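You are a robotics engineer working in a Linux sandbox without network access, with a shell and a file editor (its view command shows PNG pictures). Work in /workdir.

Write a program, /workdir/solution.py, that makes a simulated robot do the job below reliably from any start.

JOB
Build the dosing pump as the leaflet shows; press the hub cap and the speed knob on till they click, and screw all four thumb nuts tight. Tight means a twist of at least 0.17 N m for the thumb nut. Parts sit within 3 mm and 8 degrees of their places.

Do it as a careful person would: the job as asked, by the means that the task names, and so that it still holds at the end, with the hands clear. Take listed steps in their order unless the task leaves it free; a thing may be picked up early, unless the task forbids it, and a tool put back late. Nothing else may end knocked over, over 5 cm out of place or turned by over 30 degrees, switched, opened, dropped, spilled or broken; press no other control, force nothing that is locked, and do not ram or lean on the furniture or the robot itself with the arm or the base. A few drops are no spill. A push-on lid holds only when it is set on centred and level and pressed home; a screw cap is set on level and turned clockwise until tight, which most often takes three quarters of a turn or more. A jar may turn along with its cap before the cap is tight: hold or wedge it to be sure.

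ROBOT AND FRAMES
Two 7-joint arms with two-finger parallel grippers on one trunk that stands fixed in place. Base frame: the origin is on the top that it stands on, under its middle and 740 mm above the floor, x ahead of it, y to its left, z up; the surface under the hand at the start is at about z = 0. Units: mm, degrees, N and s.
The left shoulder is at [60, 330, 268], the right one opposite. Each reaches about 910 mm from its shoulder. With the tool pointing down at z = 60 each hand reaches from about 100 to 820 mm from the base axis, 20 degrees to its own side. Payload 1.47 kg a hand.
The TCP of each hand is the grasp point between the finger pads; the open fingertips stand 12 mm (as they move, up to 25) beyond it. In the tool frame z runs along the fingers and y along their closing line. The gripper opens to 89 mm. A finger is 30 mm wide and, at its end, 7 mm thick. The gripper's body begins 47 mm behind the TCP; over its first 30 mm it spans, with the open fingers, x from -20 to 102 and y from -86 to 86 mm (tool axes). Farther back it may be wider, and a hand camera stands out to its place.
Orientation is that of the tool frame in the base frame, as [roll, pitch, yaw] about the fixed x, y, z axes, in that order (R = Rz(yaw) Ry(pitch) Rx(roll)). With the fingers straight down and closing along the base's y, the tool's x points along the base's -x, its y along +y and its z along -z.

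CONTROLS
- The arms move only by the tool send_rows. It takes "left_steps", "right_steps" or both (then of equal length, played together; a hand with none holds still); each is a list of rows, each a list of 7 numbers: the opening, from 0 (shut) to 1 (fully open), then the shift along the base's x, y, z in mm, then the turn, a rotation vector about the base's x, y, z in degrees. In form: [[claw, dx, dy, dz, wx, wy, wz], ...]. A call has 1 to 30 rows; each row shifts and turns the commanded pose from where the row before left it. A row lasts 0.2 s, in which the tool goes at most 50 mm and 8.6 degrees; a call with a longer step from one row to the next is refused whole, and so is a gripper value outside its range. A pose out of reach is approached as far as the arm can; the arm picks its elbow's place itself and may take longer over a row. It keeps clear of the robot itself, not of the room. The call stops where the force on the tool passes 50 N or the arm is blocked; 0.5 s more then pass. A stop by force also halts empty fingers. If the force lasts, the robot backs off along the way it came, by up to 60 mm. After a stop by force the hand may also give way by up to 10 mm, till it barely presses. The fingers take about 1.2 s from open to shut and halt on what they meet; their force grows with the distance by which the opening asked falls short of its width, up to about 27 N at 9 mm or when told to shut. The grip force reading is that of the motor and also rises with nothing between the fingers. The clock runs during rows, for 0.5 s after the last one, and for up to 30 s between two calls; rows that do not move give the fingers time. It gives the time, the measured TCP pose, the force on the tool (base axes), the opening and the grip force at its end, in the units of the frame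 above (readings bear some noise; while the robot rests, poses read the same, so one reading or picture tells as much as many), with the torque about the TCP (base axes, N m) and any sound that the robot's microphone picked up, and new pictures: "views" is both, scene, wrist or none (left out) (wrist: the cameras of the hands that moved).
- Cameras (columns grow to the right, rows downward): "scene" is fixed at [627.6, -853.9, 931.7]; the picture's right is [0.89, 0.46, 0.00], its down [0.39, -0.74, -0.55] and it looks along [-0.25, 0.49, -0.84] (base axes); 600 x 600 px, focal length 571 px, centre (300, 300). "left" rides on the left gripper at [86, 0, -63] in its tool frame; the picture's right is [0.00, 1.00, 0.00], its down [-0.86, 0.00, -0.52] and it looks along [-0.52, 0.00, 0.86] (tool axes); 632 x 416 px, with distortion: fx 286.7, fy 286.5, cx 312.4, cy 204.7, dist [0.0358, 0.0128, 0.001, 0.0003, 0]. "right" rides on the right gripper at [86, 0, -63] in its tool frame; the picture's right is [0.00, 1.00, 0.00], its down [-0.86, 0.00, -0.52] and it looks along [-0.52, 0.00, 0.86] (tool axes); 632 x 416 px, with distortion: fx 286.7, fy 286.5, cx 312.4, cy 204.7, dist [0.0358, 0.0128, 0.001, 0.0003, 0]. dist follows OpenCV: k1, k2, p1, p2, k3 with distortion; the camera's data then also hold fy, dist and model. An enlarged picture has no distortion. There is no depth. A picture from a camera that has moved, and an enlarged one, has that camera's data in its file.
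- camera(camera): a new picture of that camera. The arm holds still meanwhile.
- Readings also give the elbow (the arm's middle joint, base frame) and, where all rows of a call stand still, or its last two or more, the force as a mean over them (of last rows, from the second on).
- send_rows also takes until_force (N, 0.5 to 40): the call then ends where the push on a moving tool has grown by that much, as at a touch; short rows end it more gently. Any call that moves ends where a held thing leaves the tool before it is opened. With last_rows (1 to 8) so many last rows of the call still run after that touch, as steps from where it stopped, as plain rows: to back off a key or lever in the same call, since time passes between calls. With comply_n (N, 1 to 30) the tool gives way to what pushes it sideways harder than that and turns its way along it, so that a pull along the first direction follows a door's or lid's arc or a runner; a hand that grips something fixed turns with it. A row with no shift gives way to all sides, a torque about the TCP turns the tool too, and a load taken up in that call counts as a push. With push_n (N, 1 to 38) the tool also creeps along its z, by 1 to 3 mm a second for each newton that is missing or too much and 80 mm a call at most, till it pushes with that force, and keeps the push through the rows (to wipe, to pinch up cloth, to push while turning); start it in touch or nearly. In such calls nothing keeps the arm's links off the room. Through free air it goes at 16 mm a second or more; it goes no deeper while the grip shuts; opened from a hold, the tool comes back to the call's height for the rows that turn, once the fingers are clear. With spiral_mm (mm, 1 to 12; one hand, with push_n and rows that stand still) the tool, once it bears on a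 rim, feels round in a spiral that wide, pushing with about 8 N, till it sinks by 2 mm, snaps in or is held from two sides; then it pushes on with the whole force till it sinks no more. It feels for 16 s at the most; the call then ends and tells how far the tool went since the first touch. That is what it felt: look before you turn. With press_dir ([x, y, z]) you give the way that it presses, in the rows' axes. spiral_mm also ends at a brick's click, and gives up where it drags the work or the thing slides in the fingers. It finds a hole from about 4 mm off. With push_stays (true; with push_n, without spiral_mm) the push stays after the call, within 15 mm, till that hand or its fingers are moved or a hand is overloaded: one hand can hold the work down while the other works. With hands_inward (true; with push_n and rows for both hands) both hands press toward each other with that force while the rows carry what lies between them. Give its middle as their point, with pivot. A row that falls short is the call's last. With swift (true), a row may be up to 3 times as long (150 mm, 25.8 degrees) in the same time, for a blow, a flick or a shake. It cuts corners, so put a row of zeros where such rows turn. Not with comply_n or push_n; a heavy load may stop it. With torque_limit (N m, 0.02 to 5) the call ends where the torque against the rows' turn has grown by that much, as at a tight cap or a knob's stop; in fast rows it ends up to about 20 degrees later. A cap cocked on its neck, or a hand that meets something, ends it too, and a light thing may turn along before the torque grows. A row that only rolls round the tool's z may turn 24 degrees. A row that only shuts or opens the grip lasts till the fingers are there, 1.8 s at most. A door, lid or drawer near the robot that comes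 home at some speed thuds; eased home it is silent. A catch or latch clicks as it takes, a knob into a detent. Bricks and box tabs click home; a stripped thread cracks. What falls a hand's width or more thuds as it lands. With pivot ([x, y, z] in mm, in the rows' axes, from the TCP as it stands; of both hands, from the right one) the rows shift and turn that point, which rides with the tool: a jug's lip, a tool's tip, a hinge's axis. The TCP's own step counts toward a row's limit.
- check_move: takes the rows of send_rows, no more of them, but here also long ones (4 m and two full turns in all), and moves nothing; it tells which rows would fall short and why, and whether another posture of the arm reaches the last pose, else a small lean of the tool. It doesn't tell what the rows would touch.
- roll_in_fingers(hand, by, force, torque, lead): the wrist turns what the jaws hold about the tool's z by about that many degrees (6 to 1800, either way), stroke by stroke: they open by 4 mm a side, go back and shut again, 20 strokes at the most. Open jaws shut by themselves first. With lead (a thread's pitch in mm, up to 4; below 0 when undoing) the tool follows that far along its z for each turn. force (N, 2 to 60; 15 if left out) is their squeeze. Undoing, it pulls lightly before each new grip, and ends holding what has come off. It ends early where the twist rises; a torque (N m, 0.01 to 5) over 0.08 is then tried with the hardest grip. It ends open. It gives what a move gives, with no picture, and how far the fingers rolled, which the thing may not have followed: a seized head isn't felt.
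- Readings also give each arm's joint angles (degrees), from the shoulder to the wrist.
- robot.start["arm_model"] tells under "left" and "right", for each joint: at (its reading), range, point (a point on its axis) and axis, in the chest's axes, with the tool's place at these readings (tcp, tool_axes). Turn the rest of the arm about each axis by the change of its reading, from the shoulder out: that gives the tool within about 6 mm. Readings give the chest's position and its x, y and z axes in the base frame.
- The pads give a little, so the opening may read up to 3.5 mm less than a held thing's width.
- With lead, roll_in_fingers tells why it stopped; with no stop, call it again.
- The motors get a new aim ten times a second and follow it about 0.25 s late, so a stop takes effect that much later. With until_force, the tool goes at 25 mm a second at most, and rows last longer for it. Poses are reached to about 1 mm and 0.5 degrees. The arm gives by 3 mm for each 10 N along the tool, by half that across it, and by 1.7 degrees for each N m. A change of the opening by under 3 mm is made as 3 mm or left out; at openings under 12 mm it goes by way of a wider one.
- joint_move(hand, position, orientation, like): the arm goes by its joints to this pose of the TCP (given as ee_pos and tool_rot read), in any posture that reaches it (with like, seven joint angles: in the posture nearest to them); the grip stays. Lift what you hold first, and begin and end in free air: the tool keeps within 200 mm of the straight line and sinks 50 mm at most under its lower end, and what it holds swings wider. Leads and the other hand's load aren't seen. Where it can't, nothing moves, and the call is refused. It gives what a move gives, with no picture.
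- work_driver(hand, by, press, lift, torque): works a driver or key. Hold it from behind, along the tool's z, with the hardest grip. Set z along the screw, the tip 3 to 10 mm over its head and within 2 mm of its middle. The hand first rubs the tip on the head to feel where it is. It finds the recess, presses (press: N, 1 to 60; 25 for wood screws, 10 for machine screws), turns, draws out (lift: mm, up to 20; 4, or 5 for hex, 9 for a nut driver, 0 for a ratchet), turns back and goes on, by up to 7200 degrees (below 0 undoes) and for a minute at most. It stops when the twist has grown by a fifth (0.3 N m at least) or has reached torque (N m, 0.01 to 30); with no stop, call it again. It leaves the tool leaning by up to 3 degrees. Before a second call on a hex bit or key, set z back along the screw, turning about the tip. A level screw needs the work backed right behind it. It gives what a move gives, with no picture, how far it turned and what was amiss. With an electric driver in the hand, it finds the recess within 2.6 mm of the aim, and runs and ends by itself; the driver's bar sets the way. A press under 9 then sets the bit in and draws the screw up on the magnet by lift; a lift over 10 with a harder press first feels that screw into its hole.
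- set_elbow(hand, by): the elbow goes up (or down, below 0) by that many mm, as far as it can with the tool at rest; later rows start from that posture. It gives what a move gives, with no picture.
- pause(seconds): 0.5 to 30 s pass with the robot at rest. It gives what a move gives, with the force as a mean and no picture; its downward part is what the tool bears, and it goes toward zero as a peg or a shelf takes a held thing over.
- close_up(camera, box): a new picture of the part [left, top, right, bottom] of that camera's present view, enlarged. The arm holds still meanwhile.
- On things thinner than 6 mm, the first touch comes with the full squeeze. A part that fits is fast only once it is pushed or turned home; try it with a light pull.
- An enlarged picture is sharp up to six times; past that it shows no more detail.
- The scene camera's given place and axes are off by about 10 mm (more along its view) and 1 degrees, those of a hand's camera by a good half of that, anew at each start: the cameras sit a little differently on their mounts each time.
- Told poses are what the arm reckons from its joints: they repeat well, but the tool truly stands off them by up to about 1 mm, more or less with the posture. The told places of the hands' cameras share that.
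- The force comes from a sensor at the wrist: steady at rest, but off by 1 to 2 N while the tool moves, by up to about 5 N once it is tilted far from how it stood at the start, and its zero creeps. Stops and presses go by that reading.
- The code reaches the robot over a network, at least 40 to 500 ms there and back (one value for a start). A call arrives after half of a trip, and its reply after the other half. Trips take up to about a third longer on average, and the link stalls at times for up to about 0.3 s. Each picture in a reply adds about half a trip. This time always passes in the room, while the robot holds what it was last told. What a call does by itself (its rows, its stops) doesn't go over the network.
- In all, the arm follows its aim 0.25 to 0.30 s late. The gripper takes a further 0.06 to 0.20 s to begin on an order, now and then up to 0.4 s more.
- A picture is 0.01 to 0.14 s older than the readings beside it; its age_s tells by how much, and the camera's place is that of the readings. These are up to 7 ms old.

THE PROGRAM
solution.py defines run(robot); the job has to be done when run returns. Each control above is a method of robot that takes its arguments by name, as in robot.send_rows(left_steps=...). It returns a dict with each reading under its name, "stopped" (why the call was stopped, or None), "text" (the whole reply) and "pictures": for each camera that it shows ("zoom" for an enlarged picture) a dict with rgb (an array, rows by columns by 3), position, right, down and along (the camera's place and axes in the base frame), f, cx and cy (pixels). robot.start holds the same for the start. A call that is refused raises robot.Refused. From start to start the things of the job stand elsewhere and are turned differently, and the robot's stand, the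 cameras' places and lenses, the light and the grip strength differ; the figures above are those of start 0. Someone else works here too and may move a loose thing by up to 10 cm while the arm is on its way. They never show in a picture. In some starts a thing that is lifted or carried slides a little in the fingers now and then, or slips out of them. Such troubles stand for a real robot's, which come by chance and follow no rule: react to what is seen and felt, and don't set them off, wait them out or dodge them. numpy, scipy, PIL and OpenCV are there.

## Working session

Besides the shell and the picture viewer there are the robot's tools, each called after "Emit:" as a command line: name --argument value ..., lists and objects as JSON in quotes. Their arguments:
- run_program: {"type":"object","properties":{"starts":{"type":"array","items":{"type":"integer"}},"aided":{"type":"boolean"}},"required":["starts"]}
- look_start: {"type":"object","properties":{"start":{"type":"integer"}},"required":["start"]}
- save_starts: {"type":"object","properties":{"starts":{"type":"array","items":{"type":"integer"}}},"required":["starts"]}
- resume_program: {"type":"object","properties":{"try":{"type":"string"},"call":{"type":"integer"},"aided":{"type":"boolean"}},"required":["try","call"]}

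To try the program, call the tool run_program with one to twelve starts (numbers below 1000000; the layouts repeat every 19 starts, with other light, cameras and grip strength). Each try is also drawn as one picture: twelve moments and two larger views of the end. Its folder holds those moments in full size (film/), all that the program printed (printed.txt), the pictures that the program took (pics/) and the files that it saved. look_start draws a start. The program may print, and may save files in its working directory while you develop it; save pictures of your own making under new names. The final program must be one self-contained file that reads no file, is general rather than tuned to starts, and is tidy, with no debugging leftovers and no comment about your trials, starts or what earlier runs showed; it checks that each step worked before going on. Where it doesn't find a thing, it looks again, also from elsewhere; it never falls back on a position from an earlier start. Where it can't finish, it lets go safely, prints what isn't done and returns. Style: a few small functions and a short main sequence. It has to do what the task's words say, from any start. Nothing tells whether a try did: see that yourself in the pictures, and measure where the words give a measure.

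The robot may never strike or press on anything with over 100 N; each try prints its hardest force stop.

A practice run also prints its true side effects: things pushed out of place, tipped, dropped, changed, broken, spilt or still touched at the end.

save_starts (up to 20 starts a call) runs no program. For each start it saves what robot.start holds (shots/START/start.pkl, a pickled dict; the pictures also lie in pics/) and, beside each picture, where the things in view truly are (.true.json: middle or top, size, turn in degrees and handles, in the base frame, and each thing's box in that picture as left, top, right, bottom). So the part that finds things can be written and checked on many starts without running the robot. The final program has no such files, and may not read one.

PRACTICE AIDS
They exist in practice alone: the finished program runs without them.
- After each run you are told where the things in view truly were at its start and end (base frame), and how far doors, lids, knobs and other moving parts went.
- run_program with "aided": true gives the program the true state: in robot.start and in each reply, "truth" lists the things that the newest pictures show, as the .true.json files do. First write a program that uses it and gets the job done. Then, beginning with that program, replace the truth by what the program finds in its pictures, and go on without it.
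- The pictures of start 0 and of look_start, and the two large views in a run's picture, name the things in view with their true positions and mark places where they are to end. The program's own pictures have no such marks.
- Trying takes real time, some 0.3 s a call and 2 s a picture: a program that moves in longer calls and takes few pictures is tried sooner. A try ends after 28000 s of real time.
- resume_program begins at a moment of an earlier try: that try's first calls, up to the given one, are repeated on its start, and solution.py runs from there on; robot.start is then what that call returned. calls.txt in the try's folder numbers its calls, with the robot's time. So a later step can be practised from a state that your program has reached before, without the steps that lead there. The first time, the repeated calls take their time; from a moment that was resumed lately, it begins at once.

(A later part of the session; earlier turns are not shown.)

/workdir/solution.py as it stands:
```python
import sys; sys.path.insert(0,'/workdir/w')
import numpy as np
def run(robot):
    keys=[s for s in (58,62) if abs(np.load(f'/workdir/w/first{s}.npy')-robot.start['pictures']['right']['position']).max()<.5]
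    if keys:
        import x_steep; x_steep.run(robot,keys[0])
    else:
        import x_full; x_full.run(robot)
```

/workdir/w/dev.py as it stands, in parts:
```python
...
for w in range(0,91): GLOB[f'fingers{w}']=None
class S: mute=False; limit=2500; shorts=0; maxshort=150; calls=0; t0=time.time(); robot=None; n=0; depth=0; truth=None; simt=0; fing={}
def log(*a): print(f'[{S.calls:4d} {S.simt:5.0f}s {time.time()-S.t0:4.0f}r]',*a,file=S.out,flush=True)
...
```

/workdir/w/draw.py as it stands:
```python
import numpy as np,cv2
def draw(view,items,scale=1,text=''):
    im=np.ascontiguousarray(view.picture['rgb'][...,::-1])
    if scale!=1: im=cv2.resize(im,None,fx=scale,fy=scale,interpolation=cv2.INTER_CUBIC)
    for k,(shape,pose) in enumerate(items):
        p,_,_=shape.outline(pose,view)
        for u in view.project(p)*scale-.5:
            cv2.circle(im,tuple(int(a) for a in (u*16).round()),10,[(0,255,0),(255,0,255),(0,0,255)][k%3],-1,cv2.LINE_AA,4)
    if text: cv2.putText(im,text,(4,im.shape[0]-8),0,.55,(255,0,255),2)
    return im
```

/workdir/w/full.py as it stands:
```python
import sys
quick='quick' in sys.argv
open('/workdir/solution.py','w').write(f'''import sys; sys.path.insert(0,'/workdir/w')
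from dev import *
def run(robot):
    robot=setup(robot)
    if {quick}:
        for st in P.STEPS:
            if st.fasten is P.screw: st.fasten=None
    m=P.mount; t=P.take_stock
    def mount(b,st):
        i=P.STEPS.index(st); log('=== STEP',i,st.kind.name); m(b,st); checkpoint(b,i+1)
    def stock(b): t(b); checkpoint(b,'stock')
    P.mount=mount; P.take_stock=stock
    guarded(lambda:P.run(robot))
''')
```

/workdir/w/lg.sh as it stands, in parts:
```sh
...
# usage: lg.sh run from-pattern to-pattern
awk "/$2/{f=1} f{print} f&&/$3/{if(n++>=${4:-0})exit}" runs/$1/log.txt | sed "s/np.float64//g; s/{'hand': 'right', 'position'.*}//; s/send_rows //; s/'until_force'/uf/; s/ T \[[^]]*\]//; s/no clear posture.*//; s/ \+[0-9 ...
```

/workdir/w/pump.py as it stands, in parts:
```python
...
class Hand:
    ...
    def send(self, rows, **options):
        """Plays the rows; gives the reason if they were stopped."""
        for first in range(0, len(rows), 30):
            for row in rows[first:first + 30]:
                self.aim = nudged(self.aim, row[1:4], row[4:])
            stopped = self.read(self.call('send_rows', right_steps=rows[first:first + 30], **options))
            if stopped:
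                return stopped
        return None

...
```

```bash
cd /workdir && cp w/pump.py w/pump_031.py; for s in 81 94; do grep -B14 -A12 "^Trying" runs/031_start$s/log.txt | sed "s/np.float64//g; s/{'hand': 'right', 'position'.*}//; s/send_rows //; s/ T \[[^]]*\]//; s/ \+[0-9]*r\]/]/" | cut -c1-200; echo; done; cat runs/031_start81/printed.txt | tail -5; ls runs/031_start81 | grep -v "fit\|view\|cp_"
```

```text
[ 371   533s]   feel left 3.9 off goal [ 0.58 -0.77  3.82] [-0.   -0.17 -0.18]
[ 375   541s]   travel -> (425.7,-651.4,123.9 roll180 tilt-0.2 wr488) [-34.  11.  -8. 122.   2.  48.  -2.]
[ 376   541s]   fit#140 NUT (420.4,-657.5,13.0 y133.2 l90.0) d=[ 1.45 -0.74  4.5 ] t=[43.13 99.65 99.65] share=0.37 spread=0.30 len=153
[ 376   541s]   fit#141 NUT (432.1,-646.5,13.1 y-46.5 l90.2) d=[ 1.47 -0.73 -1.61] t=[-34.9  -13.85 -19.5 ] share=0.37 spread=0.32 len=169
[ 376   541s]   fit#142 ROLLER (424.5,-651.6,0.5 y0.0 l0.0) d=[-0.33 -0.26  0.  ] t=[0. 0. 0.] share=0.82 spread=0.80 len=175
[ 376   541s]   fit#143 NUT (431.9,-646.3,12.7 y-46.0 l90.1) d=[-0.14  0.16 -0.35] t=[0.32 0.43 0.46] share=0.38 spread=0.32 len=169
[ 376   541s]   fit#144 ROLLER (424.5,-651.6,0.5 y0.0 l0.0) d=[-0.  0.  0.] t=[0. 0. 0.] share=0.82 spread=0.80 len=175
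[ 376   541s] noted roller (424.5,-651.6,0.5 y0.0 l0.0)
[ 376   541s] examine roller [ 424.83 -651.31    0.47] -> ('roller', array([ 424.5 , -651.57,   10.5 ]), '(424.5,-651.6,0.5 y0.0 l0.0)')
[ 378   541s] direct roller (424.5,-651.6,0.5 y0.0 l0.0) ('pick', '(424.5,-651.6,31.6 roll176 tilt-0.0 wr486)', 'turn', 15)
[ 381   547s]   travel -> (424.9,-651.1,91.7 roll177 tilt-0.1 wr487) [-33.  14.  -8. 124.   3.  43.   1.]
[ 382   547s]   fit#145 ROLLER (424.0,-651.6,0.5 y135.1 l0.0) d=[-0.46 -0.06  0.  ] t=[0.   0.   0.07] share=0.87 spread=0.85 len=173
[ 384   550s]   n=7 {'until_force': 6} [ 423.8 -651.3   31. ] w 24.1 F [0.  0.1 0.2] 
[ 384   550s]   feel left 0.7 off goal [-0.24  0.33 -0.6 ] [ 0.    0.14 -0.18]
Trying again, since the roller was not gripped.
[ 390   559s]   joint_move n=0  [ 375.3 -607.6  339.8] w 6.1 F [0.  0.2 0.1] J [-40. -12.  -2. 111.  -0.  81.   1.] 
[ 392   562s]   travel -> (424.0,-651.5,123.2 roll180 tilt-0.2 wr487) [-38.  11.  -3. 122.   1.  47.  -1.]
[ 393   562s]   fit#146 NUT (432.3,-679.6,13.0 y150.4 l90.0) d=[ 11.75 -21.08   4.5 ] t=[ 29.26 110.63 110.63] share=0.07 spread=0.07 len=148
[ 393   562s]   fit#147 NUT (432.2,-680.4,15.3 y147.7 l99.8) d=[ 11.51 -21.93  -0.4 ] t=[ -34.83   37.41 -157.21] share=0.07 spread=0.07 len=166
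[ 393   562s]   fit#148 ROLLER (436.2,-676.0,9.5 y140.0 l90.0) d=[ 18.11 -16.79  -1.  ] t=[ 37.88 104.1  104.1 ] share=0.07 spread=0.07 len=107
[ 393   562s]   fit#149 ROLLER (435.4,-678.0,13.8 y136.8 l104.1) d=[ 16.97 -18.87  -0.14] t=[-19.85  19.83  12.86] share=0.09 spread=0.09 len=148
[ 393   562s]   fit#150 NUT (432.4,-679.7,13.0 y150.7 l90.0) d=[ 0.09 -0.03  0.  ] t=[0.   0.   0.37] share=0.08 spread=0.08 len=147
[ 393   562s]   fit#151 ROLLER (435.3,-678.0,13.8 y136.6 l104.1) d=[-0.01 -0.01 -0.03] t=[-0.06 -0.05 -0.2 ] share=0.09 spread=0.09 len=148
[ 393   562s] examine roller [ 424.5  -651.57    0.47] -> None
[ 395   569s]   travel -> (398.4,-573.5,226.4 roll135 tilt20.2 wr338) [-40. -20.   8. 143. -14.  43.  49.]
[ 399   573s]   set_elbow n=0 {'hand': 'right', 'by': 100} [ 343.8 -635.   226.1] w 6.1 F [ 0.1  0.1 -0.5] J [-25. -23. -26. 143.   4.  42. -42.] OOR: row 1
[ 399   573s]   travel -> (343.8,-635.0,226.1 roll226 tilt20.2 wr338) [-25. -23. -26. 143.   4.  42. -42.]

[ 520   902s] hold [ 0.2  -0.58 32.32] axis [ -0.25   0.04 -57.3 ] w 22.0
[ 520   902s] aim (307.9,-296.8,150.6 roll142 tilt-0.3 wr251)
[ 522   908s]   n=8 {'until_force': 6} [ 308.1 -296.6  166.9] w 22.0 F [-0.5  1.  -0.9] 
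[ 522   908s]   feel left 0.4 off goal [ 0.2   0.2  16.31] [-0.06 -0.01  0.13]
[ 523   911s]   n=10 {'until_force': 6} [ 308.7 -296.9  150.2] w 22.0 F [-0.6  1.1  0.1] stopped in row 10 TOUCH
[ 523   911s]   feel left 2.7 off goal [ 0.8  -0.1  -0.39] [-0.09 -0.09  0.1 ]
[ 526   914s]   fit#197 COVER (308.4,-296.1,118.2 y104.9 l0.1) d=[ 0.22  0.31 -0.07] t=[ 0.09 -0.09  0.08] share=0.60 spread=0.60 len=708
[ 526   914s] CHECKPOINT 14 call 526
[ 526   914s] === STEP 14 thumb nut
[ 528   914s] direct thumb nut (582.6,-634.1,12.3 y0.1 l0.0) ('pick', '(582.6,-634.1,42.3 roll180 tilt-0.0 wr605)', 'turn', 180)
[ 531   921s]   travel -> (583.1,-633.8,103.0 roll180 tilt-0.1 wr605) [-31.  33.   1.  92.  -1.  55.   0.]
[ 532   921s]   fit#198 NUT (582.7,-634.1,12.3 y150.1 l0.0) d=[ 0.14 -0.    0.  ] t=[0.   0.   0.08] share=0.79 spread=0.77 len=208
[ 534   926s]   n=7 {'until_force': 6} [ 582.6 -634.    42.6] w 30.8 F [-0.6  0.8 -0.1] 
[ 534   926s]   feel left 0.4 off goal [-0.11  0.14  0.31] [ 0.05  0.09 -0.04]
Trying again, since the thumb nut was not gripped.
[ 540   937s]   joint_move n=0  [ 422.6 -541.   340.2] w 6.0 F [-0.5  0.7  0. ] J [-32. -11.   1. 111.   0.  81.   0.] 
[ 542   942s]   travel -> (582.6,-635.3,135.5 roll180 tilt0.1 wr605) [-30.  31.   0.  90.  -0.  59.  -0.]
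[ 543   942s]   fit#199 NUT (591.8,-644.8,24.8 y-49.6 l90.0) d=[  3.15 -15.88   4.5 ] t=[ 83.83 -38.72 -38.72] share=0.16 spread=0.16 len=174
[ 543   942s]   fit#200 NUT (597.4,-646.1,29.9 y-53.5 l115.3) d=[  8.88 -16.12   0.28] t=[ -3.84 -16.9   -7.41] share=0.18 spread=0.18 len=190
[ 543   942s]   fit#201 ROLLER (580.3,-658.3,21.3 y132.4 l90.0) d=[  5.07 -17.4   -1.  ] t=[43.7  99.14 99.14] share=0.18 spread=0.19 len=148
[ 543   942s]   fit#202 ROLLER (581.0,-659.9,25.1 y134.5 l101.1) d=[  5.   -18.47  -0.39] t=[-19.7   19.63  -0.18] share=0.25 spread=0.25 len=108
[ 543   942s]   fit#203 NUT (597.4,-646.2,29.9 y-54.0 l115.6) d=[ 0.02  0.   -0.04] t=[ 0.27 -0.25 -0.59] share=0.18 spread=0.17 len=194
[ 543   942s]   fit#204 ROLLER (581.0,-659.8,25.0 y134.5 l100.0) d=[0.07 0.07 0.01] t=[ 0.82 -0.78 -0.27] share=0.24 spread=0.24 len=108
[ 543   942s] examine thumb nut [ 582.57 -634.13   12.25] -> None
[ 545   950s]   travel -> (541.4,-564.0,237.2 roll139 tilt20.2 wr453) [-19.   2.  -4. 119. -17.  44.  49.]
[ 548   954s]   travel -> (501.6,-634.2,237.2 roll222 tilt20.2 wr454) [-30.   2.  -8. 119.  18.  45. -50.]
[ 551   959s]   travel -> (604.1,-585.4,135.1 roll180 tilt-0.1 wr602) [-19.  30.  -7.  91.   4.  59.  -3.]

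Trying again, since the roller was not gripped.
The pump is built.

calls.txt
film
film.png
log.txt
pics
printed.txt
solution.py
```

View /workdir/runs/031_start94/film.png

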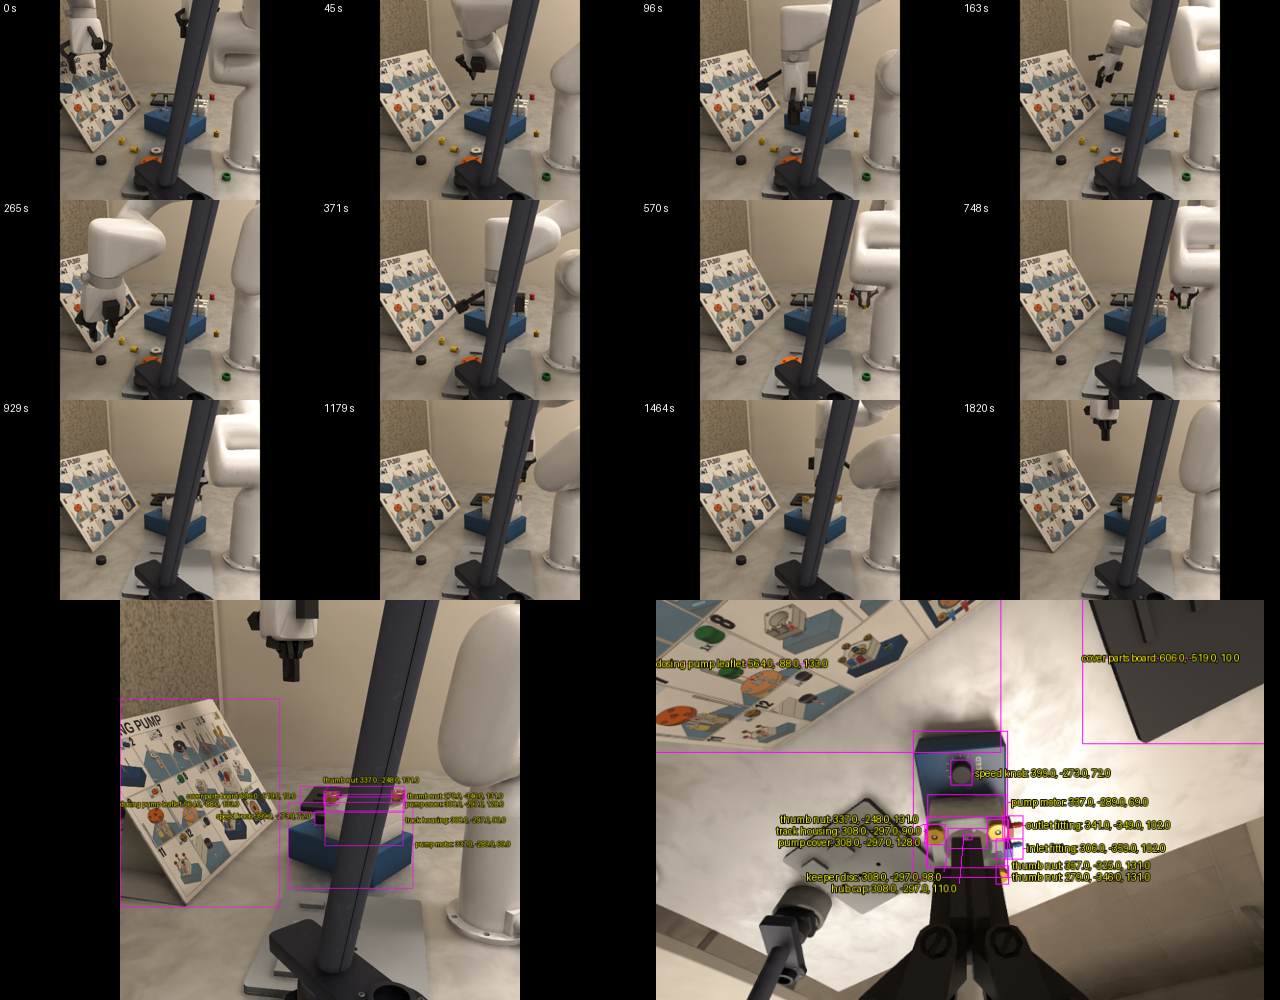

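```bash
cd /workdir && sed -i 's/maxshort=150/maxshort=700/' w/dev.py && python3 w/full.py quick
```

```text
(no output)
```

Emit:
run_program --starts '[95,97,98,99,101,102,103,104,105,106,107,110]'

```text
start 95: the program ran to its end; ended at 2020 s after 1415 calls; force stops 0; side effects: none; picture: runs/032_start95/film.png
truly, at the start (base frame, mm): pump motor middle [307.0, -331.0, 69.0], turned -59.0 degrees; thrust washer middle [318.0, -79.0, 22.0], turned -48.0 degrees; drive disc middle [221.0, 29.0, 25.0], turned -48.0 degrees; roller pin middle [169.0, -18.0, 22.0], turned -48.0 degrees; roller middle [297.0, 39.0, 10.0], turned -30.0 degrees; roller pin middle [202.0, -55.0, 22.0], turned -48.0 degrees; roller middle [409.0, -272.0, 10.0], turned 71.0 degrees; roller pin middle [235.0, -92.0, 22.0], turned -48.0 degrees; roller middle [417.0, -180.0, 10.0], turned -148.0 degrees; keeper disc middle [271.0, -27.0, 24.0], turned -48.0 degrees; track housing middle [534.0, -311.0, 28.0], turned -115.0 degrees; inlet fitting middle [509.0, -541.0, 15.0], turned -129.0 degrees; outlet fitting middle [733.0, -569.0, 15.0], turned 27.0 degrees; pump cover middle [666.0, -399.0, 30.0], turned -41.0 degrees; hub cap middle [145.0, -267.0, 7.0], turned 65.0 degrees; speed knob middle [456.0, -390.0, 9.0], turned 128.0 degrees
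truly, at the end (base frame, mm): pump motor middle [307.0, -331.0, 69.0], turned -59.0 degrees; roller pin middle [311.0, -295.0, 87.0], turned -136.0 degrees; roller middle [273.0, -295.0, 85.0], turned 26.0 degrees; roller middle [311.0, -295.0, 85.0], turned -148.0 degrees; keeper disc middle [292.0, -306.0, 98.0], turned -59.0 degrees; track housing middle [292.0, -305.0, 90.0], turned -59.0 degrees; inlet fitting middle [425.0, -651.0, 15.0], turned -131.0 degrees; outlet fitting middle [733.0, -569.0, 15.0], turned 27.0 degrees; pump cover middle [666.0, -399.0, 30.0], turned -41.0 degrees; hub cap middle [292.0, -305.0, 110.0], turned 39.0 degrees; speed knob middle [456.0, -390.0, 9.0], turned 128.0 degrees; thumb nut middle [783.0, -539.0, 8.0], turned -49.0 degrees; thumb nut middle [721.0, -302.0, 8.0], turned 100.0 degrees; thumb nut middle [385.0, -474.0, 8.0], turned 130.0 degrees; thumb nut middle [543.0, -588.0, 8.0], turned -179.0 degrees
Trying again, since the inlet fitting could not be stood upright.
Trying again, since the inlet fitting could not be stood upright.
Trying again, since the inlet fitting could not be stood upright.
Trying again, since the inlet fitting could not be stood upright.
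Trying again, since the inlet fitting could not be stood upright.
Stopped, since the inlet fitting could not be stood upright. Not done: inlet fitting, outlet fitting, cover, thumb nut, thumb nut, thumb nut, thumb nut, speed knob

start 97: the program ran to its end; ended at 755 s after 474 calls; force stops 0; side effects: none; picture: runs/032_start97/film.png
truly, at the start (base frame, mm): pump motor middle [280.0, -396.0, 69.0], turned -134.0 degrees; thrust washer middle [280.0, -187.0, 22.0], turned -50.0 degrees; drive disc middle [186.0, -77.0, 25.0], turned -50.0 degrees; roller middle [185.0, -294.0, 22.0], turned -101.0 degrees; roller middle [215.0, -262.0, 22.0], turned 162.0 degrees; roller middle [238.0, 29.0, 10.0], turned 17.0 degrees; keeper disc middle [234.0, -134.0, 24.0], turned -50.0 degrees; track housing middle [491.0, -372.0, 28.0], turned 43.0 degrees; inlet fitting middle [464.0, -615.0, 15.0], turned 76.0 degrees; outlet fitting middle [776.0, -582.0, 15.0], turned 40.0 degrees; pump cover middle [659.0, -483.0, 30.0], turned -46.0 degrees; hub cap middle [-12.0, -260.0, 7.0], turned 131.0 degrees; speed knob middle [139.0, 59.0, 9.0], turned 171.0 degrees; thumb nut middle [427.0, -259.0, 8.0], turned -24.0 degrees; thumb nut middle [415.0, -508.0, 8.0], turned 49.0 degrees; thumb nut middle [645.0, -608.0, 20.0], turned -135.0 degrees
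truly, at the end (base frame, mm): pump motor middle [280.0, -396.0, 69.0], turned -134.0 degrees; thrust washer middle [301.0, -375.0, 64.0], turned 27.0 degrees; drive disc middle [301.0, -375.0, 70.0], turned -133.0 degrees; keeper disc middle [301.0, -375.0, 98.0], turned -135.0 degrees; track housing middle [491.0, -372.0, 28.0], turned 43.0 degrees; inlet fitting middle [464.0, -615.0, 15.0], turned 76.0 degrees; outlet fitting middle [776.0, -582.0, 15.0], turned 40.0 degrees; pump cover middle [659.0, -483.0, 30.0], turned -46.0 degrees; hub cap middle [-12.0, -260.0, 7.0], turned 131.0 degrees; speed knob middle [139.0, 59.0, 9.0], turned 171.0 degrees; thumb nut middle [427.0, -259.0, 8.0], turned -24.0 degrees; thumb nut middle [415.0, -508.0, 8.0], turned 49.0 degrees; thumb nut middle [645.0, -608.0, 20.0], turned -135.0 degrees; thumb nut middle [731.0, -414.0, 8.0], turned 161.0 degrees; dosing pump leaflet middle [522.0, -65.0, 133.0], turned -48.0 degrees; rotor parts board middle [193.0, -170.0, 10.0], turned -50.0 degrees
Trying again, since the hub cap cannot be gripped where it lies.
Trying again, since the hub cap cannot be gripped where it lies.
Trying again, since the hub cap cannot be gripped where it lies.
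Trying again, since the hub cap cannot be gripped where it lies.
Trying again, since the hub cap cannot be gripped where it lies.
Stopped, since the hub cap cannot be gripped where it lies. Not done: hub cap, track housing, inlet fitting, outlet fitting, cover, thumb nut, thumb nut, thumb nut, thumb nut, speed knob

start 98: the program ran to its end; ended at 901 s after 880 calls; force stops 0; side effects: none; picture: runs/032_start98/film.png
truly, at the start (base frame, mm): pump motor middle [337.0, -318.0, 69.0], turned -123.0 degrees; thrust washer middle [285.0, -71.0, 22.0], turned -48.0 degrees; drive disc middle [187.0, 37.0, 25.0], turned -48.0 degrees; roller pin middle [135.0, -11.0, 22.0], turned -48.0 degrees; roller middle [175.0, -236.0, 10.0], turned -180.0 degrees; roller pin middle [169.0, -48.0, 22.0], turned -48.0 degrees; roller middle [272.0, 91.0, 10.0], turned 24.0 degrees; roller pin middle [203.0, -85.0, 22.0], turned -48.0 degrees; roller middle [303.0, -186.0, 10.0], turned 158.0 degrees; keeper disc middle [238.0, -19.0, 24.0], turned -48.0 degrees; track housing middle [483.0, -405.0, 28.0], turned -45.0 degrees; inlet fitting middle [689.0, -484.0, 27.0], turned 125.0 degrees; outlet fitting middle [694.0, -545.0, 27.0], turned 69.0 degrees; pump cover middle [723.0, -388.0, 30.0], turned -50.0 degrees; hub cap middle [323.0, 56.0, 7.0], turned 63.0 degrees; speed knob middle [388.0, -54.0, 9.0], turned 77.0 degrees
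truly, at the end (base frame, mm): pump motor middle [337.0, -318.0, 69.0], turned -123.0 degrees; roller pin middle [372.0, -305.0, 87.0], turned -110.0 degrees; roller pin middle [355.0, -272.0, 87.0], turned 174.0 degrees; roller pin middle [335.0, -303.0, 87.0], turned -97.0 degrees; keeper disc middle [354.0, -293.0, 98.0], turned -123.0 degrees; track housing middle [353.0, -293.0, 90.0], turned -123.0 degrees; inlet fitting middle [313.0, -245.0, 102.0], turned -123.0 degrees; outlet fitting middle [293.0, -276.0, 102.0], turned -123.0 degrees; pump cover middle [354.0, -294.0, 128.0], turned -33.0 degrees; hub cap middle [353.0, -293.0, 110.0], turned -15.0 degrees; speed knob middle [302.0, -372.0, 72.0], turned -74.0 degrees; thumb nut middle [298.0, -305.0, 137.0], turned 6.0 degrees; thumb nut middle [408.0, -281.0, 137.0], turned 7.0 degrees; thumb nut middle [341.0, -238.0, 137.0], turned -55.0 degrees; thumb nut middle [365.0, -348.0, 137.0], turned 126.0 degrees; cover parts board middle [697.0, -443.0, 10.0], turned -50.0 degrees
Trying again, since the arm has got into an awkward posture.
The pump is built.

start 99: the program ran to its end; ended at 2551 s after 1559 calls; force stops 0; side effects: none; picture: runs/032_start99/film.png
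truly, at the start (base frame, mm): pump motor middle [261.0, -340.0, 69.0], turned 35.0 degrees; thrust washer middle [255.0, -122.0, 22.0], turned -46.0 degrees; drive disc middle [155.0, -17.0, 25.0], turned -46.0 degrees; roller pin middle [105.0, -65.0, 22.0], turned -46.0 degrees; roller middle [302.0, -15.0, 10.0], turned 16.0 degrees; roller pin middle [139.0, -101.0, 22.0], turned -46.0 degrees; roller middle [284.0, 26.0, 10.0], turned 76.0 degrees; roller pin middle [174.0, -138.0, 22.0], turned -46.0 degrees; roller middle [75.0, -216.0, 10.0], turned 63.0 degrees; keeper disc middle [207.0, -71.0, 24.0], turned -46.0 degrees; track housing middle [446.0, -232.0, 28.0], turned -38.0 degrees; inlet fitting middle [603.0, -547.0, 27.0], turned -134.0 degrees; outlet fitting middle [735.0, -585.0, 15.0], turned -135.0 degrees; pump cover middle [653.0, -438.0, 30.0], turned -46.0 degrees; hub cap middle [398.0, -140.0, 7.0], turned 66.0 degrees; speed knob middle [138.0, -254.0, 9.0], turned 48.0 degrees
truly, at the end (base frame, mm): pump motor middle [261.0, -340.0, 69.0], turned 35.0 degrees; thrust washer middle [237.0, -357.0, 64.0], turned -132.0 degrees; drive disc middle [236.0, -357.0, 71.0], turned -85.0 degrees; roller pin middle [396.0, -622.0, 4.0], turned 139.0 degrees; roller middle [302.0, -15.0, 10.0], turned 16.0 degrees; roller pin middle [415.0, -435.0, 4.0], turned -49.0 degrees; roller middle [284.0, 26.0, 10.0], turned 76.0 degrees; roller pin middle [397.0, -453.0, 18.0], turned -71.0 degrees; roller middle [75.0, -216.0, 10.0], turned 63.0 degrees; keeper disc middle [207.0, -71.0, 24.0], turned -46.0 degrees; track housing middle [446.0, -232.0, 28.0], turned -38.0 degrees; inlet fitting middle [603.0, -547.0, 27.0], turned -134.0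 degrees; outlet fitting middle [735.0, -585.0, 15.0], turned -135.0 degrees; pump cover middle [653.0, -438.0, 30.0], turned -46.0 degrees; hub cap middle [398.0, -140.0, 7.0], turned 66.0 degrees; speed knob middle [138.0, -254.0, 9.0], turned 48.0 degrees
Trying again, since the roller pin could not be stood upright.
Trying again, since the roller pin could not be stood upright.
Trying again, since the arm stopped in row 1 (right hand): the held thing left the tool; the commanded pose is now the measured one.
Trying again, since something is in the way of the roller pin.
Trying again, since something is in the way of the roller pin.
Stopped, since the roller pin could not be stood upright. Not done: roller pin, roller pin, roller pin, roller, roller, roller, keeper disc, hub cap, track housing, inlet fitting, outlet fitting, cover, thumb nut, thumb nut, thumb nut, thumb nut, speed knob

start 101: the program ran to its end; ended at 501 s after 334 calls; force stops 0; side effects: none; picture: runs/032_start101/film.png
truly, at the start (base frame, mm): pump motor middle [332.0, -304.0, 69.0], turned -45.0 degrees; thrust washer middle [295.0, -90.0, 22.0], turned -41.0 degrees; drive disc middle [185.0, 4.0, 25.0], turned -41.0 degrees; roller pin middle [140.0, -49.0, 22.0], turned -41.0 degrees; roller middle [114.0, -228.0, 10.0], turned 132.0 degrees; roller pin middle [178.0, -82.0, 22.0], turned -41.0 degrees; roller middle [41.0, -177.0, 10.0], turned -146.0 degrees; roller pin middle [216.0, -114.0, 22.0], turned -41.0 degrees; roller middle [213.0, -306.0, 10.0], turned 35.0 degrees; keeper disc middle [242.0, -45.0, 24.0], turned -41.0 degrees; track housing middle [453.0, -454.0, 28.0], turned 142.0 degrees; inlet fitting middle [799.0, -522.0, 15.0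], turned 156.0 degrees; outlet fitting middle [547.0, -319.0, 15.0], turned 77.0 degrees; pump cover middle [616.0, -493.0, 30.0], turned -47.0 degrees; hub cap middle [425.0, -219.0, 7.0], turned 32.0 degrees; speed knob middle [247.0, 37.0, 9.0], turned -29.0 degrees
truly, at the end (base frame, mm): pump motor middle [332.0, -304.0, 69.0], turned -45.0 degrees; drive disc middle [312.0, -283.0, 70.0], turned -46.0 degrees; roller pin middle [292.0, -277.0, 87.0], turned -70.0 degrees; roller middle [292.0, -277.0, 85.0], turned 61.0 degrees; roller pin middle [317.0, -303.0, 87.0], turned 4.0 degrees; roller middle [41.0, -177.0, 10.0], turned -146.0 degrees; roller pin middle [327.0, -268.0, 87.0], turned -86.0 degrees; roller middle [423.0, -650.0, 10.0], turned 84.0 degrees; keeper disc middle [241.0, -45.0, 24.0], turned -41.0 degrees; track housing middle [453.0, -454.0, 28.0], turned 142.0 degrees; inlet fitting middle [799.0, -522.0, 15.0], turned 156.0 degrees; outlet fitting middle [547.0, -319.0, 15.0], turned 77.0 degrees; pump cover middle [616.0, -493.0, 30.0], turned -47.0 degrees; hub cap middle [425.0, -219.0, 7.0], turned 32.0 degrees; speed knob middle [247.0, 37.0, 9.0], turned -29.0 degrees; thumb nut middle [559.0, -661.0, 20.0], turned -57.0 degrees
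Trying again, since the arm has got into an awkward posture.
Trying again, since the arm has got into an awkward posture.
Trying again, since the arm has got into an awkward posture.
Trying again, since the arm has got into an awkward posture.
Trying again, since the arm has got into an awkward posture.
Stopped, since the arm has got into an awkward posture. Not done: roller, roller, keeper disc, hub cap, track housing, inlet fitting, outlet fitting, cover, thumb nut, thumb nut, thumb nut, thumb nut, speed knob

start 102: the program ran to its end; ended at 163 s after 117 calls; force stops 0; side effects: none; picture: runs/032_start102/film.png
truly, at the start (base frame, mm): pump motor middle [387.0, -298.0, 69.0], turned 139.0 degrees; thrust washer middle [276.0, -120.0, 22.0], turned -45.0 degrees; drive disc middle [173.0, -18.0, 25.0], turned -45.0 degrees; roller middle [261.0, -173.0, 22.0], turned 92.0 degrees; roller pin middle [194.0, -138.0, 22.0], turned -45.0 degrees; roller middle [322.0, -69.0, 10.0], turned 2.0 degrees; keeper disc middle [226.0, -71.0, 24.0], turned -45.0 degrees; track housing middle [219.0, -385.0, 28.0], turned -107.0 degrees; inlet fitting middle [558.0, -361.0, 15.0], turned -92.0 degrees; outlet fitting middle [720.0, -407.0, 15.0], turned -42.0 degrees; pump cover middle [631.0, -461.0, 30.0], turned -44.0 degrees; hub cap middle [252.0, -1.0, 7.0], turned 144.0 degrees; thumb nut middle [668.0, -317.0, 8.0], turned 116.0 degrees; thumb nut middle [528.0, -659.0, 8.0], turned -116.0 degrees; thumb nut middle [772.0, -541.0, 8.0], turned 18.0 degrees; thumb nut middle [714.0, -599.0, 8.0], turned -72.0 degrees
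truly, at the end (base frame, mm): pump motor middle [387.0, -298.0, 69.0], turned 139.0 degrees; thrust washer middle [276.0, -120.0, 22.0], turned -45.0 degrees; drive disc middle [173.0, -18.0, 25.0], turned -45.0 degrees; roller pin middle [124.0, -67.0, 22.0], turned -45.0 degrees; roller middle [261.0, -173.0, 22.0], turned 92.0 degrees; roller pin middle [159.0, -102.0, 22.0], turned -45.0 degrees; roller middle [39.0, -155.0, 10.0], turned 134.0 degrees; roller pin middle [194.0, -138.0, 22.0], turned -45.0 degrees; roller middle [322.0, -69.0, 10.0], turned 2.0 degrees; keeper disc middle [226.0, -71.0, 24.0], turned -45.0 degrees; track housing middle [219.0, -385.0, 28.0], turned -107.0 degrees; inlet fitting middle [558.0, -361.0, 15.0], turned -92.0 degrees; outlet fitting middle [720.0, -407.0, 15.0], turned -42.0 degrees; pump cover middle [631.0, -461.0, 30.0], turned -44.0 degrees; hub cap middle [252.0, -1.0, 7.0], turned 144.0 degrees; speed knob middle [127.0, -264.0, 9.0], turned 162.0 degrees
Looking again, since the motor was not recognised.
Looking again, since the motor was not recognised.
Looking again, since the leaflet was not found.
Stopped, since the table could not be made out. Not done: thrust washer, drive disc, roller pin, roller pin, roller pin, roller, roller, roller, keeper disc, hub cap, track housing, inlet fitting, outlet fitting, cover, thumb nut, thumb nut, thumb nut, thumb nut, speed knob

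start 103: the program ran to its end; ended at 970 s after 1096 calls; force stops 0; side effects: none; picture: runs/032_start103/film.png
truly, at the start (base frame, mm): pump motor middle [307.0, -453.0, 69.0], turned -138.0 degrees; thrust washer middle [276.0, -120.0, 22.0], turned -45.0 degrees; drive disc middle [173.0, -18.0, 25.0], turned -45.0 degrees; roller pin middle [124.0, -67.0, 22.0], turned -45.0 degrees; roller middle [88.0, -31.0, 10.0], turned -68.0 degrees; roller pin middle [159.0, -102.0, 22.0], turned -45.0 degrees; roller middle [387.0, -124.0, 10.0], turned -65.0 degrees; roller pin middle [194.0, -138.0, 22.0], turned -45.0 degrees; roller middle [103.0, -219.0, 10.0], turned 121.0 degrees; keeper disc middle [226.0, -71.0, 24.0], turned -45.0 degrees; track housing middle [481.0, -284.0, 28.0], turned -68.0 degrees; inlet fitting middle [665.0, -319.0, 15.0], turned 76.0 degrees; outlet fitting middle [400.0, -529.0, 15.0], turned -46.0 degrees; pump cover middle [599.0, -500.0, 30.0], turned -43.0 degrees; hub cap middle [379.0, -193.0, 7.0], turned 45.0 degrees; speed knob middle [441.0, -399.0, 9.0], turned 163.0 degrees
truly, at the end (base frame, mm): pump motor middle [307.0, -453.0, 69.0], turned -138.0 degrees; roller pin middle [344.0, -449.0, 87.0], turned -123.0 degrees; roller middle [310.0, -437.0, 85.0], turned 55.0 degrees; roller pin middle [337.0, -413.0, 87.0], turned 163.0 degrees; roller middle [344.0, -449.0, 85.0], turned -84.0 degrees; roller pin middle [310.0, -437.0, 87.0], turned -110.0 degrees; keeper disc middle [330.0, -433.0, 98.0], turned -138.0 degrees; track housing middle [330.0, -433.0, 90.0], turned -138.0 degrees; inlet fitting middle [304.0, -376.0, 102.0], turned -138.0 degrees; outlet fitting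 middle [277.0, -401.0, 102.0], turned -138.0 degrees; pump cover middle [330.0, -433.0, 128.0], turned -48.0 degrees; hub cap middle [330.0, -433.0, 110.0], turned -4.0 degrees; speed knob middle [259.0, -495.0, 72.0], turned 39.0 degrees; thumb nut middle [386.0, -436.0, 137.0], turned -59.0 degrees; thumb nut middle [273.0, -429.0, 137.0], turned -128.0 degrees; thumb nut middle [326.0, -489.0, 137.0], turned 125.0 degrees
Trying again, since something is in the way of the speed knob.
The pump is built.

start 104: the program ran to its end; ended at 2098 s after 1497 calls; force stops 0; side effects: none; picture: runs/032_start104/film.png
truly, at the start (base frame, mm): pump motor middle [274.0, -403.0, 69.0], turned 23.0 degrees; thrust washer middle [276.0, -120.0, 22.0], turned -45.0 degrees; drive disc middle [173.0, -18.0, 25.0], turned -45.0 degrees; roller pin middle [124.0, -67.0, 22.0], turned -45.0 degrees; roller middle [280.0, 7.0, 10.0], turned -24.0 degrees; roller pin middle [159.0, -102.0, 22.0], turned -45.0 degrees; roller middle [313.0, -44.0, 10.0], turned -134.0 degrees; roller pin middle [194.0, -138.0, 22.0], turned -45.0 degrees; roller middle [85.0, -195.0, 10.0], turned -81.0 degrees; keeper disc middle [226.0, -71.0, 24.0], turned -45.0 degrees; track housing middle [511.0, -319.0, 28.0], turned 71.0 degrees; inlet fitting middle [722.0, -569.0, 15.0], turned 26.0 degrees; outlet fitting middle [782.0, -479.0, 9.0], turned -63.0 degrees; pump cover middle [635.0, -458.0, 30.0], turned -45.0 degrees; hub cap middle [263.0, 64.0, 7.0], turned 13.0 degrees; speed knob middle [375.0, -124.0, 9.0], turned -127.0 degrees
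truly, at the end (base frame, mm): pump motor middle [274.0, -403.0, 69.0], turned 23.0 degrees; roller pin middle [234.0, -432.0, 87.0], turned -38.0 degrees; keeper disc middle [247.0, -415.0, 98.0], turned 144.0 degrees; track housing middle [247.0, -415.0, 90.0], turned 24.0 degrees; inlet fitting middle [254.0, -477.0, 102.0], turned 24.0 degrees; outlet fitting middle [288.0, -462.0, 102.0], turned 24.0 degrees; pump cover middle [247.0, -415.0, 128.0], turned -67.0 degrees; speed knob middle [375.0, -124.0, 9.0], turned -127.0 degrees; thumb nut middle [225.0, -468.0, 137.0], turned -10.0 degrees; thumb nut middle [425.0, -651.0, 8.0], turned -99.0 degrees; thumb nut middle [538.0, -311.0, 8.0], turned -170.0 degrees; thumb nut middle [267.0, -362.0, 137.0], turned -81.0 degrees; cover parts board middle [614.0, -515.0, 10.0], turned -45.0 degrees
Trying again, since the arm stopped in row 15 (right hand): the held thing left the tool; the commanded pose is now the measured one.
Trying again, since the thumb nut was not gripped.
Trying again, since the thumb nut could not be stood upright.
Trying again, since the thumb nut could not be stood upright.
Trying again, since the thumb nut could not be stood upright.
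Trying again, since the thumb nut could not be stood upright.
Stopped, since the thumb nut could not be stood upright. Not done: thumb nut, thumb nut, speed knob

start 105: the program ran to its end; ended at 1226 s after 877 calls; force stops 0; side effects: none; picture: runs/032_start105/film.png
truly, at the start (base frame, mm): pump motor middle [332.0, -304.0, 69.0], turned -45.0 degrees; thrust washer middle [276.0, -120.0, 22.0], turned -45.0 degrees; drive disc middle [173.0, -18.0, 25.0], turned -45.0 degrees; roller pin middle [124.0, -67.0, 22.0], turned -45.0 degrees; roller middle [187.0, 73.0, 10.0], turned -53.0 degrees; roller pin middle [159.0, -102.0, 22.0], turned -45.0 degrees; roller middle [147.0, -258.0, 9.0], turned -53.0 degrees; roller pin middle [194.0, -138.0, 22.0], turned -45.0 degrees; roller middle [124.0, -225.0, 10.0], turned 179.0 degrees; keeper disc middle [226.0, -71.0, 24.0], turned -45.0 degrees; track housing middle [452.0, -418.0, 28.0], turned -41.0 degrees; inlet fitting middle [735.0, -423.0, 15.0], turned -152.0 degrees; outlet fitting middle [363.0, -514.0, 15.0], turned 99.0 degrees; pump cover middle [654.0, -449.0, 30.0], turned -47.0 degrees; hub cap middle [196.0, -388.0, 7.0], turned 175.0 degrees; speed knob middle [395.0, -179.0, 9.0], turned 33.0 degrees
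truly, at the end (base frame, mm): pump motor middle [332.0, -304.0, 69.0], turned -45.0 degrees; thrust washer middle [312.0, -283.0, 64.0], turned -61.0 degrees; keeper disc middle [312.0, -283.0, 98.0], turned -45.0 degrees; track housing middle [311.0, -283.0, 90.0], turned -45.0 degrees; inlet fitting middle [256.0, -312.0, 102.0], turned -48.0 degrees; outlet fitting middle [282.0, -338.0, 102.0], turned -45.0 degrees; pump cover middle [311.0, -283.0, 128.0], turned -45.0 degrees; hub cap middle [311.0, -283.0, 110.0], turned -137.0 degrees; speed knob middle [377.0, -349.0, 72.0], turned -57.0 degrees; thumb nut middle [311.0, -339.0, 137.0], turned -22.0 degrees; thumb nut middle [368.0, -283.0, 137.0], turned 9.0 degrees; thumb nut middle [311.0, -226.0, 137.0], turned -7.0 degrees; thumb nut middle [254.0, -283.0, 137.0], turned 98.0 degrees; cover parts board middle [631.0, -505.0, 10.0], turned -47.0 degrees; dosing pump leaflet middle [507.0, -39.0, 133.0], turned -45.0 degrees
The pump is built.

start 106: the program ran to its end; ended at 1136 s after 765 calls; force stops 0; side effects: none; picture: runs/032_start106/film.png
truly, at the start (base frame, mm): pump motor middle [332.0, -304.0, 69.0], turned -45.0 degrees; thrust washer middle [269.0, -105.0, 22.0], turned -44.0 degrees; drive disc middle [164.0, -6.0, 25.0], turned -44.0 degrees; roller pin middle [116.0, -56.0, 22.0], turned -44.0 degrees; roller pin middle [152.0, -91.0, 22.0], turned -44.0 degrees; roller middle [114.0, 43.0, 10.0], turned 38.0 degrees; roller pin middle [188.0, -125.0, 22.0], turned -44.0 degrees; roller middle [199.0, -340.0, 10.0], turned 144.0 degrees; keeper disc middle [219.0, -57.0, 24.0], turned -44.0 degrees; track housing middle [505.0, -407.0,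 28.0], turned -32.0 degrees; inlet fitting middle [420.0, -535.0, 15.0], turned -149.0 degrees; outlet fitting middle [563.0, -669.0, 11.0], turned -116.0 degrees; pump cover middle [651.0, -491.0, 30.0], turned -41.0 degrees; hub cap middle [425.0, -253.0, 7.0], turned 74.0 degrees; speed knob middle [273.0, -380.0, 9.0], turned 74.0 degrees; thumb nut middle [686.0, -353.0, 8.0], turned -112.0 degrees
truly, at the end (base frame, mm): pump motor middle [332.0, -304.0, 69.0], turned -45.0 degrees; thrust washer middle [311.0, -283.0, 64.0], turned 151.0 degrees; roller middle [326.0, -268.0, 85.0], turned -76.0 degrees; keeper disc middle [312.0, -283.0, 98.0], turned -45.0 degrees; track housing middle [312.0, -283.0, 90.0], turned -45.0 degrees; inlet fitting middle [257.0, -312.0, 102.0], turned -45.0 degrees; outlet fitting middle [283.0, -338.0, 102.0], turned -45.0 degrees; pump cover middle [312.0, -283.0, 128.0], turned -45.0 degrees; hub cap middle [311.0, -283.0, 110.0], turned 44.0 degrees; speed knob middle [377.0, -349.0, 72.0], turned 127.0 degrees; thumb nut middle [311.0, -226.0, 137.0], turned -98.0 degrees; thumb nut middle [368.0, -283.0, 137.0], turned 52.0 degrees; thumb nut middle [254.0, -283.0, 137.0], turned -177.0 degrees; thumb nut middle [311.0, -339.0, 137.0], turned -23.0 degrees; dosing pump leaflet middle [548.0, -73.0, 133.0], turned -29.0 degrees; cover parts board middle [633.0, -548.0, 10.0], turned -41.0 degrees
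Looking again, since the motor was not recognised.
The pump is built.

start 107: the program ran to its end; ended at 876 s after 644 calls; force stops 0; side effects: none; picture: runs/032_start107/film.png
truly, at the start (base frame, mm): pump motor middle [280.0, -359.0, 69.0], turned 128.0 degrees; thrust washer middle [270.0, -124.0, 22.0], turned -46.0 degrees; drive disc middle [170.0, -19.0, 25.0], turned -46.0 degrees; roller pin middle [119.0, -67.0, 22.0], turned -46.0 degrees; roller middle [110.0, 48.0, 10.0], turned 27.0 degrees; roller pin middle [154.0, -104.0, 22.0], turned -46.0 degrees; roller pin middle [188.0, -140.0, 22.0], turned -46.0 degrees; keeper disc middle [221.0, -73.0, 24.0], turned -46.0 degrees; track housing middle [447.0, -441.0, 28.0], turned -46.0 degrees; inlet fitting middle [771.0, -519.0, 9.0], turned -130.0 degrees; outlet fitting middle [511.0, -634.0, 15.0], turned 105.0 degrees; pump cover middle [668.0, -413.0, 30.0], turned -42.0 degrees; hub cap middle [533.0, -404.0, 7.0], turned 174.0 degrees; speed knob middle [418.0, -159.0, 9.0], turned 172.0 degrees; thumb nut middle [620.0, -490.0, 20.0], turned -46.0 degrees; thumb nut middle [424.0, -566.0, 8.0], turned -24.0 degrees
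truly, at the end (base frame, mm): pump motor middle [280.0, -359.0, 69.0], turned 128.0 degrees; thrust washer middle [298.0, -382.0, 64.0], turned 143.0 degrees; roller pin middle [283.0, -396.0, 87.0], turned -23.0 degrees; roller pin middle [296.0, -362.0, 87.0], turned 173.0 degrees; roller middle [296.0, -362.0, 85.0], turned 129.0 degrees; keeper disc middle [299.0, -383.0, 98.0], turned -111.0 degrees; track housing middle [299.0, -383.0, 90.0], turned 128.0 degrees; inlet fitting middle [357.0, -360.0, 102.0], turned 128.0 degrees; outlet fitting middle [335.0, -332.0, 102.0], turned 128.0 degrees; pump cover middle [299.0, -382.0, 128.0], turned -52.0 degrees; hub cap middle [299.0, -383.0, 110.0], turned 138.0 degrees; speed knob middle [240.0, -309.0, 72.0], turned -59.0 degrees; thumb nut middle [242.0, -376.0, 137.0], turned -33.0 degrees; thumb nut middle [292.0, -439.0, 137.0], turned -31.0 degrees; thumb nut middle [355.0, -389.0, 137.0], turned -12.0 degrees; thumb nut middle [305.0, -327.0, 137.0], turned 49.0 degrees
The pump is built.

start 110: the program ran to its end; ended at 1217 s after 683 calls; force stops 0; side effects: none; picture: runs/032_start110/film.png
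truly, at the start (base frame, mm): pump motor middle [354.0, -285.0, 69.0], turned -70.0 degrees; thrust washer middle [276.0, -120.0, 22.0], turned -45.0 degrees; drive disc middle [173.0, -18.0, 25.0], turned -45.0 degrees; roller pin middle [124.0, -67.0, 22.0], turned -45.0 degrees; roller middle [318.0, -77.0, 10.0], turned 102.0 degrees; roller pin middle [159.0, -102.0, 22.0], turned -45.0 degrees; roller middle [288.0, -2.0, 10.0], turned -158.0 degrees; roller pin middle [194.0, -138.0, 22.0], turned -45.0 degrees; roller middle [57.0, -173.0, 10.0], turned 6.0 degrees; keeper disc middle [226.0, -71.0, 24.0], turned -45.0 degrees; track housing middle [436.0, -475.0, 28.0], turned -43.0 degrees; inlet fitting middle [764.0, -588.0, 9.0], turned -97.0 degrees; outlet fitting middle [566.0, -686.0, 27.0], turned -89.0 degrees; pump cover middle [627.0, -543.0, 30.0], turned -55.0 degrees; hub cap middle [406.0, -105.0, 7.0], turned -123.0 degrees; speed knob middle [241.0, 29.0, 9.0], turned 94.0 degrees
truly, at the end (base frame, mm): pump motor middle [354.0, -285.0, 69.0], turned -71.0 degrees; thrust washer middle [345.0, -256.0, 64.0], turned -146.0 degrees; roller middle [365.0, -250.0, 85.0], turned 123.0 degrees; roller middle [330.0, -242.0, 85.0], turned 73.0 degrees; roller pin middle [341.0, -277.0, 87.0], turned -41.0 degrees; keeper disc middle [345.0, -257.0, 98.0], turned -71.0 degrees; track housing middle [344.0, -256.0, 90.0], turned -71.0 degrees; inlet fitting middle [282.0, -258.0, 102.0], turned -71.0 degrees; outlet fitting middle [294.0, -293.0, 102.0], turned -71.0 degrees; pump cover middle [344.0, -256.0, 128.0], turned -71.0 degrees; hub cap middle [344.0, -257.0, 110.0], turned 106.0 degrees; speed knob middle [376.0, -345.0,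 72.0], turned -22.0 degrees; thumb nut middle [395.0, -281.0, 137.0], turned -79.0 degrees; thumb nut middle [320.0, -308.0, 137.0], turned -10.0 degrees; thumb nut middle [369.0, -206.0, 137.0], turned -96.0 degrees; thumb nut middle [293.0, -232.0, 137.0], turned -178.0 degrees
Trying again, since the inlet fitting is not where it was.
Trying again, since the arm stopped in row 8 (right hand): the held thing left the tool; the commanded pose is now the measured one.
The pump is built.
```

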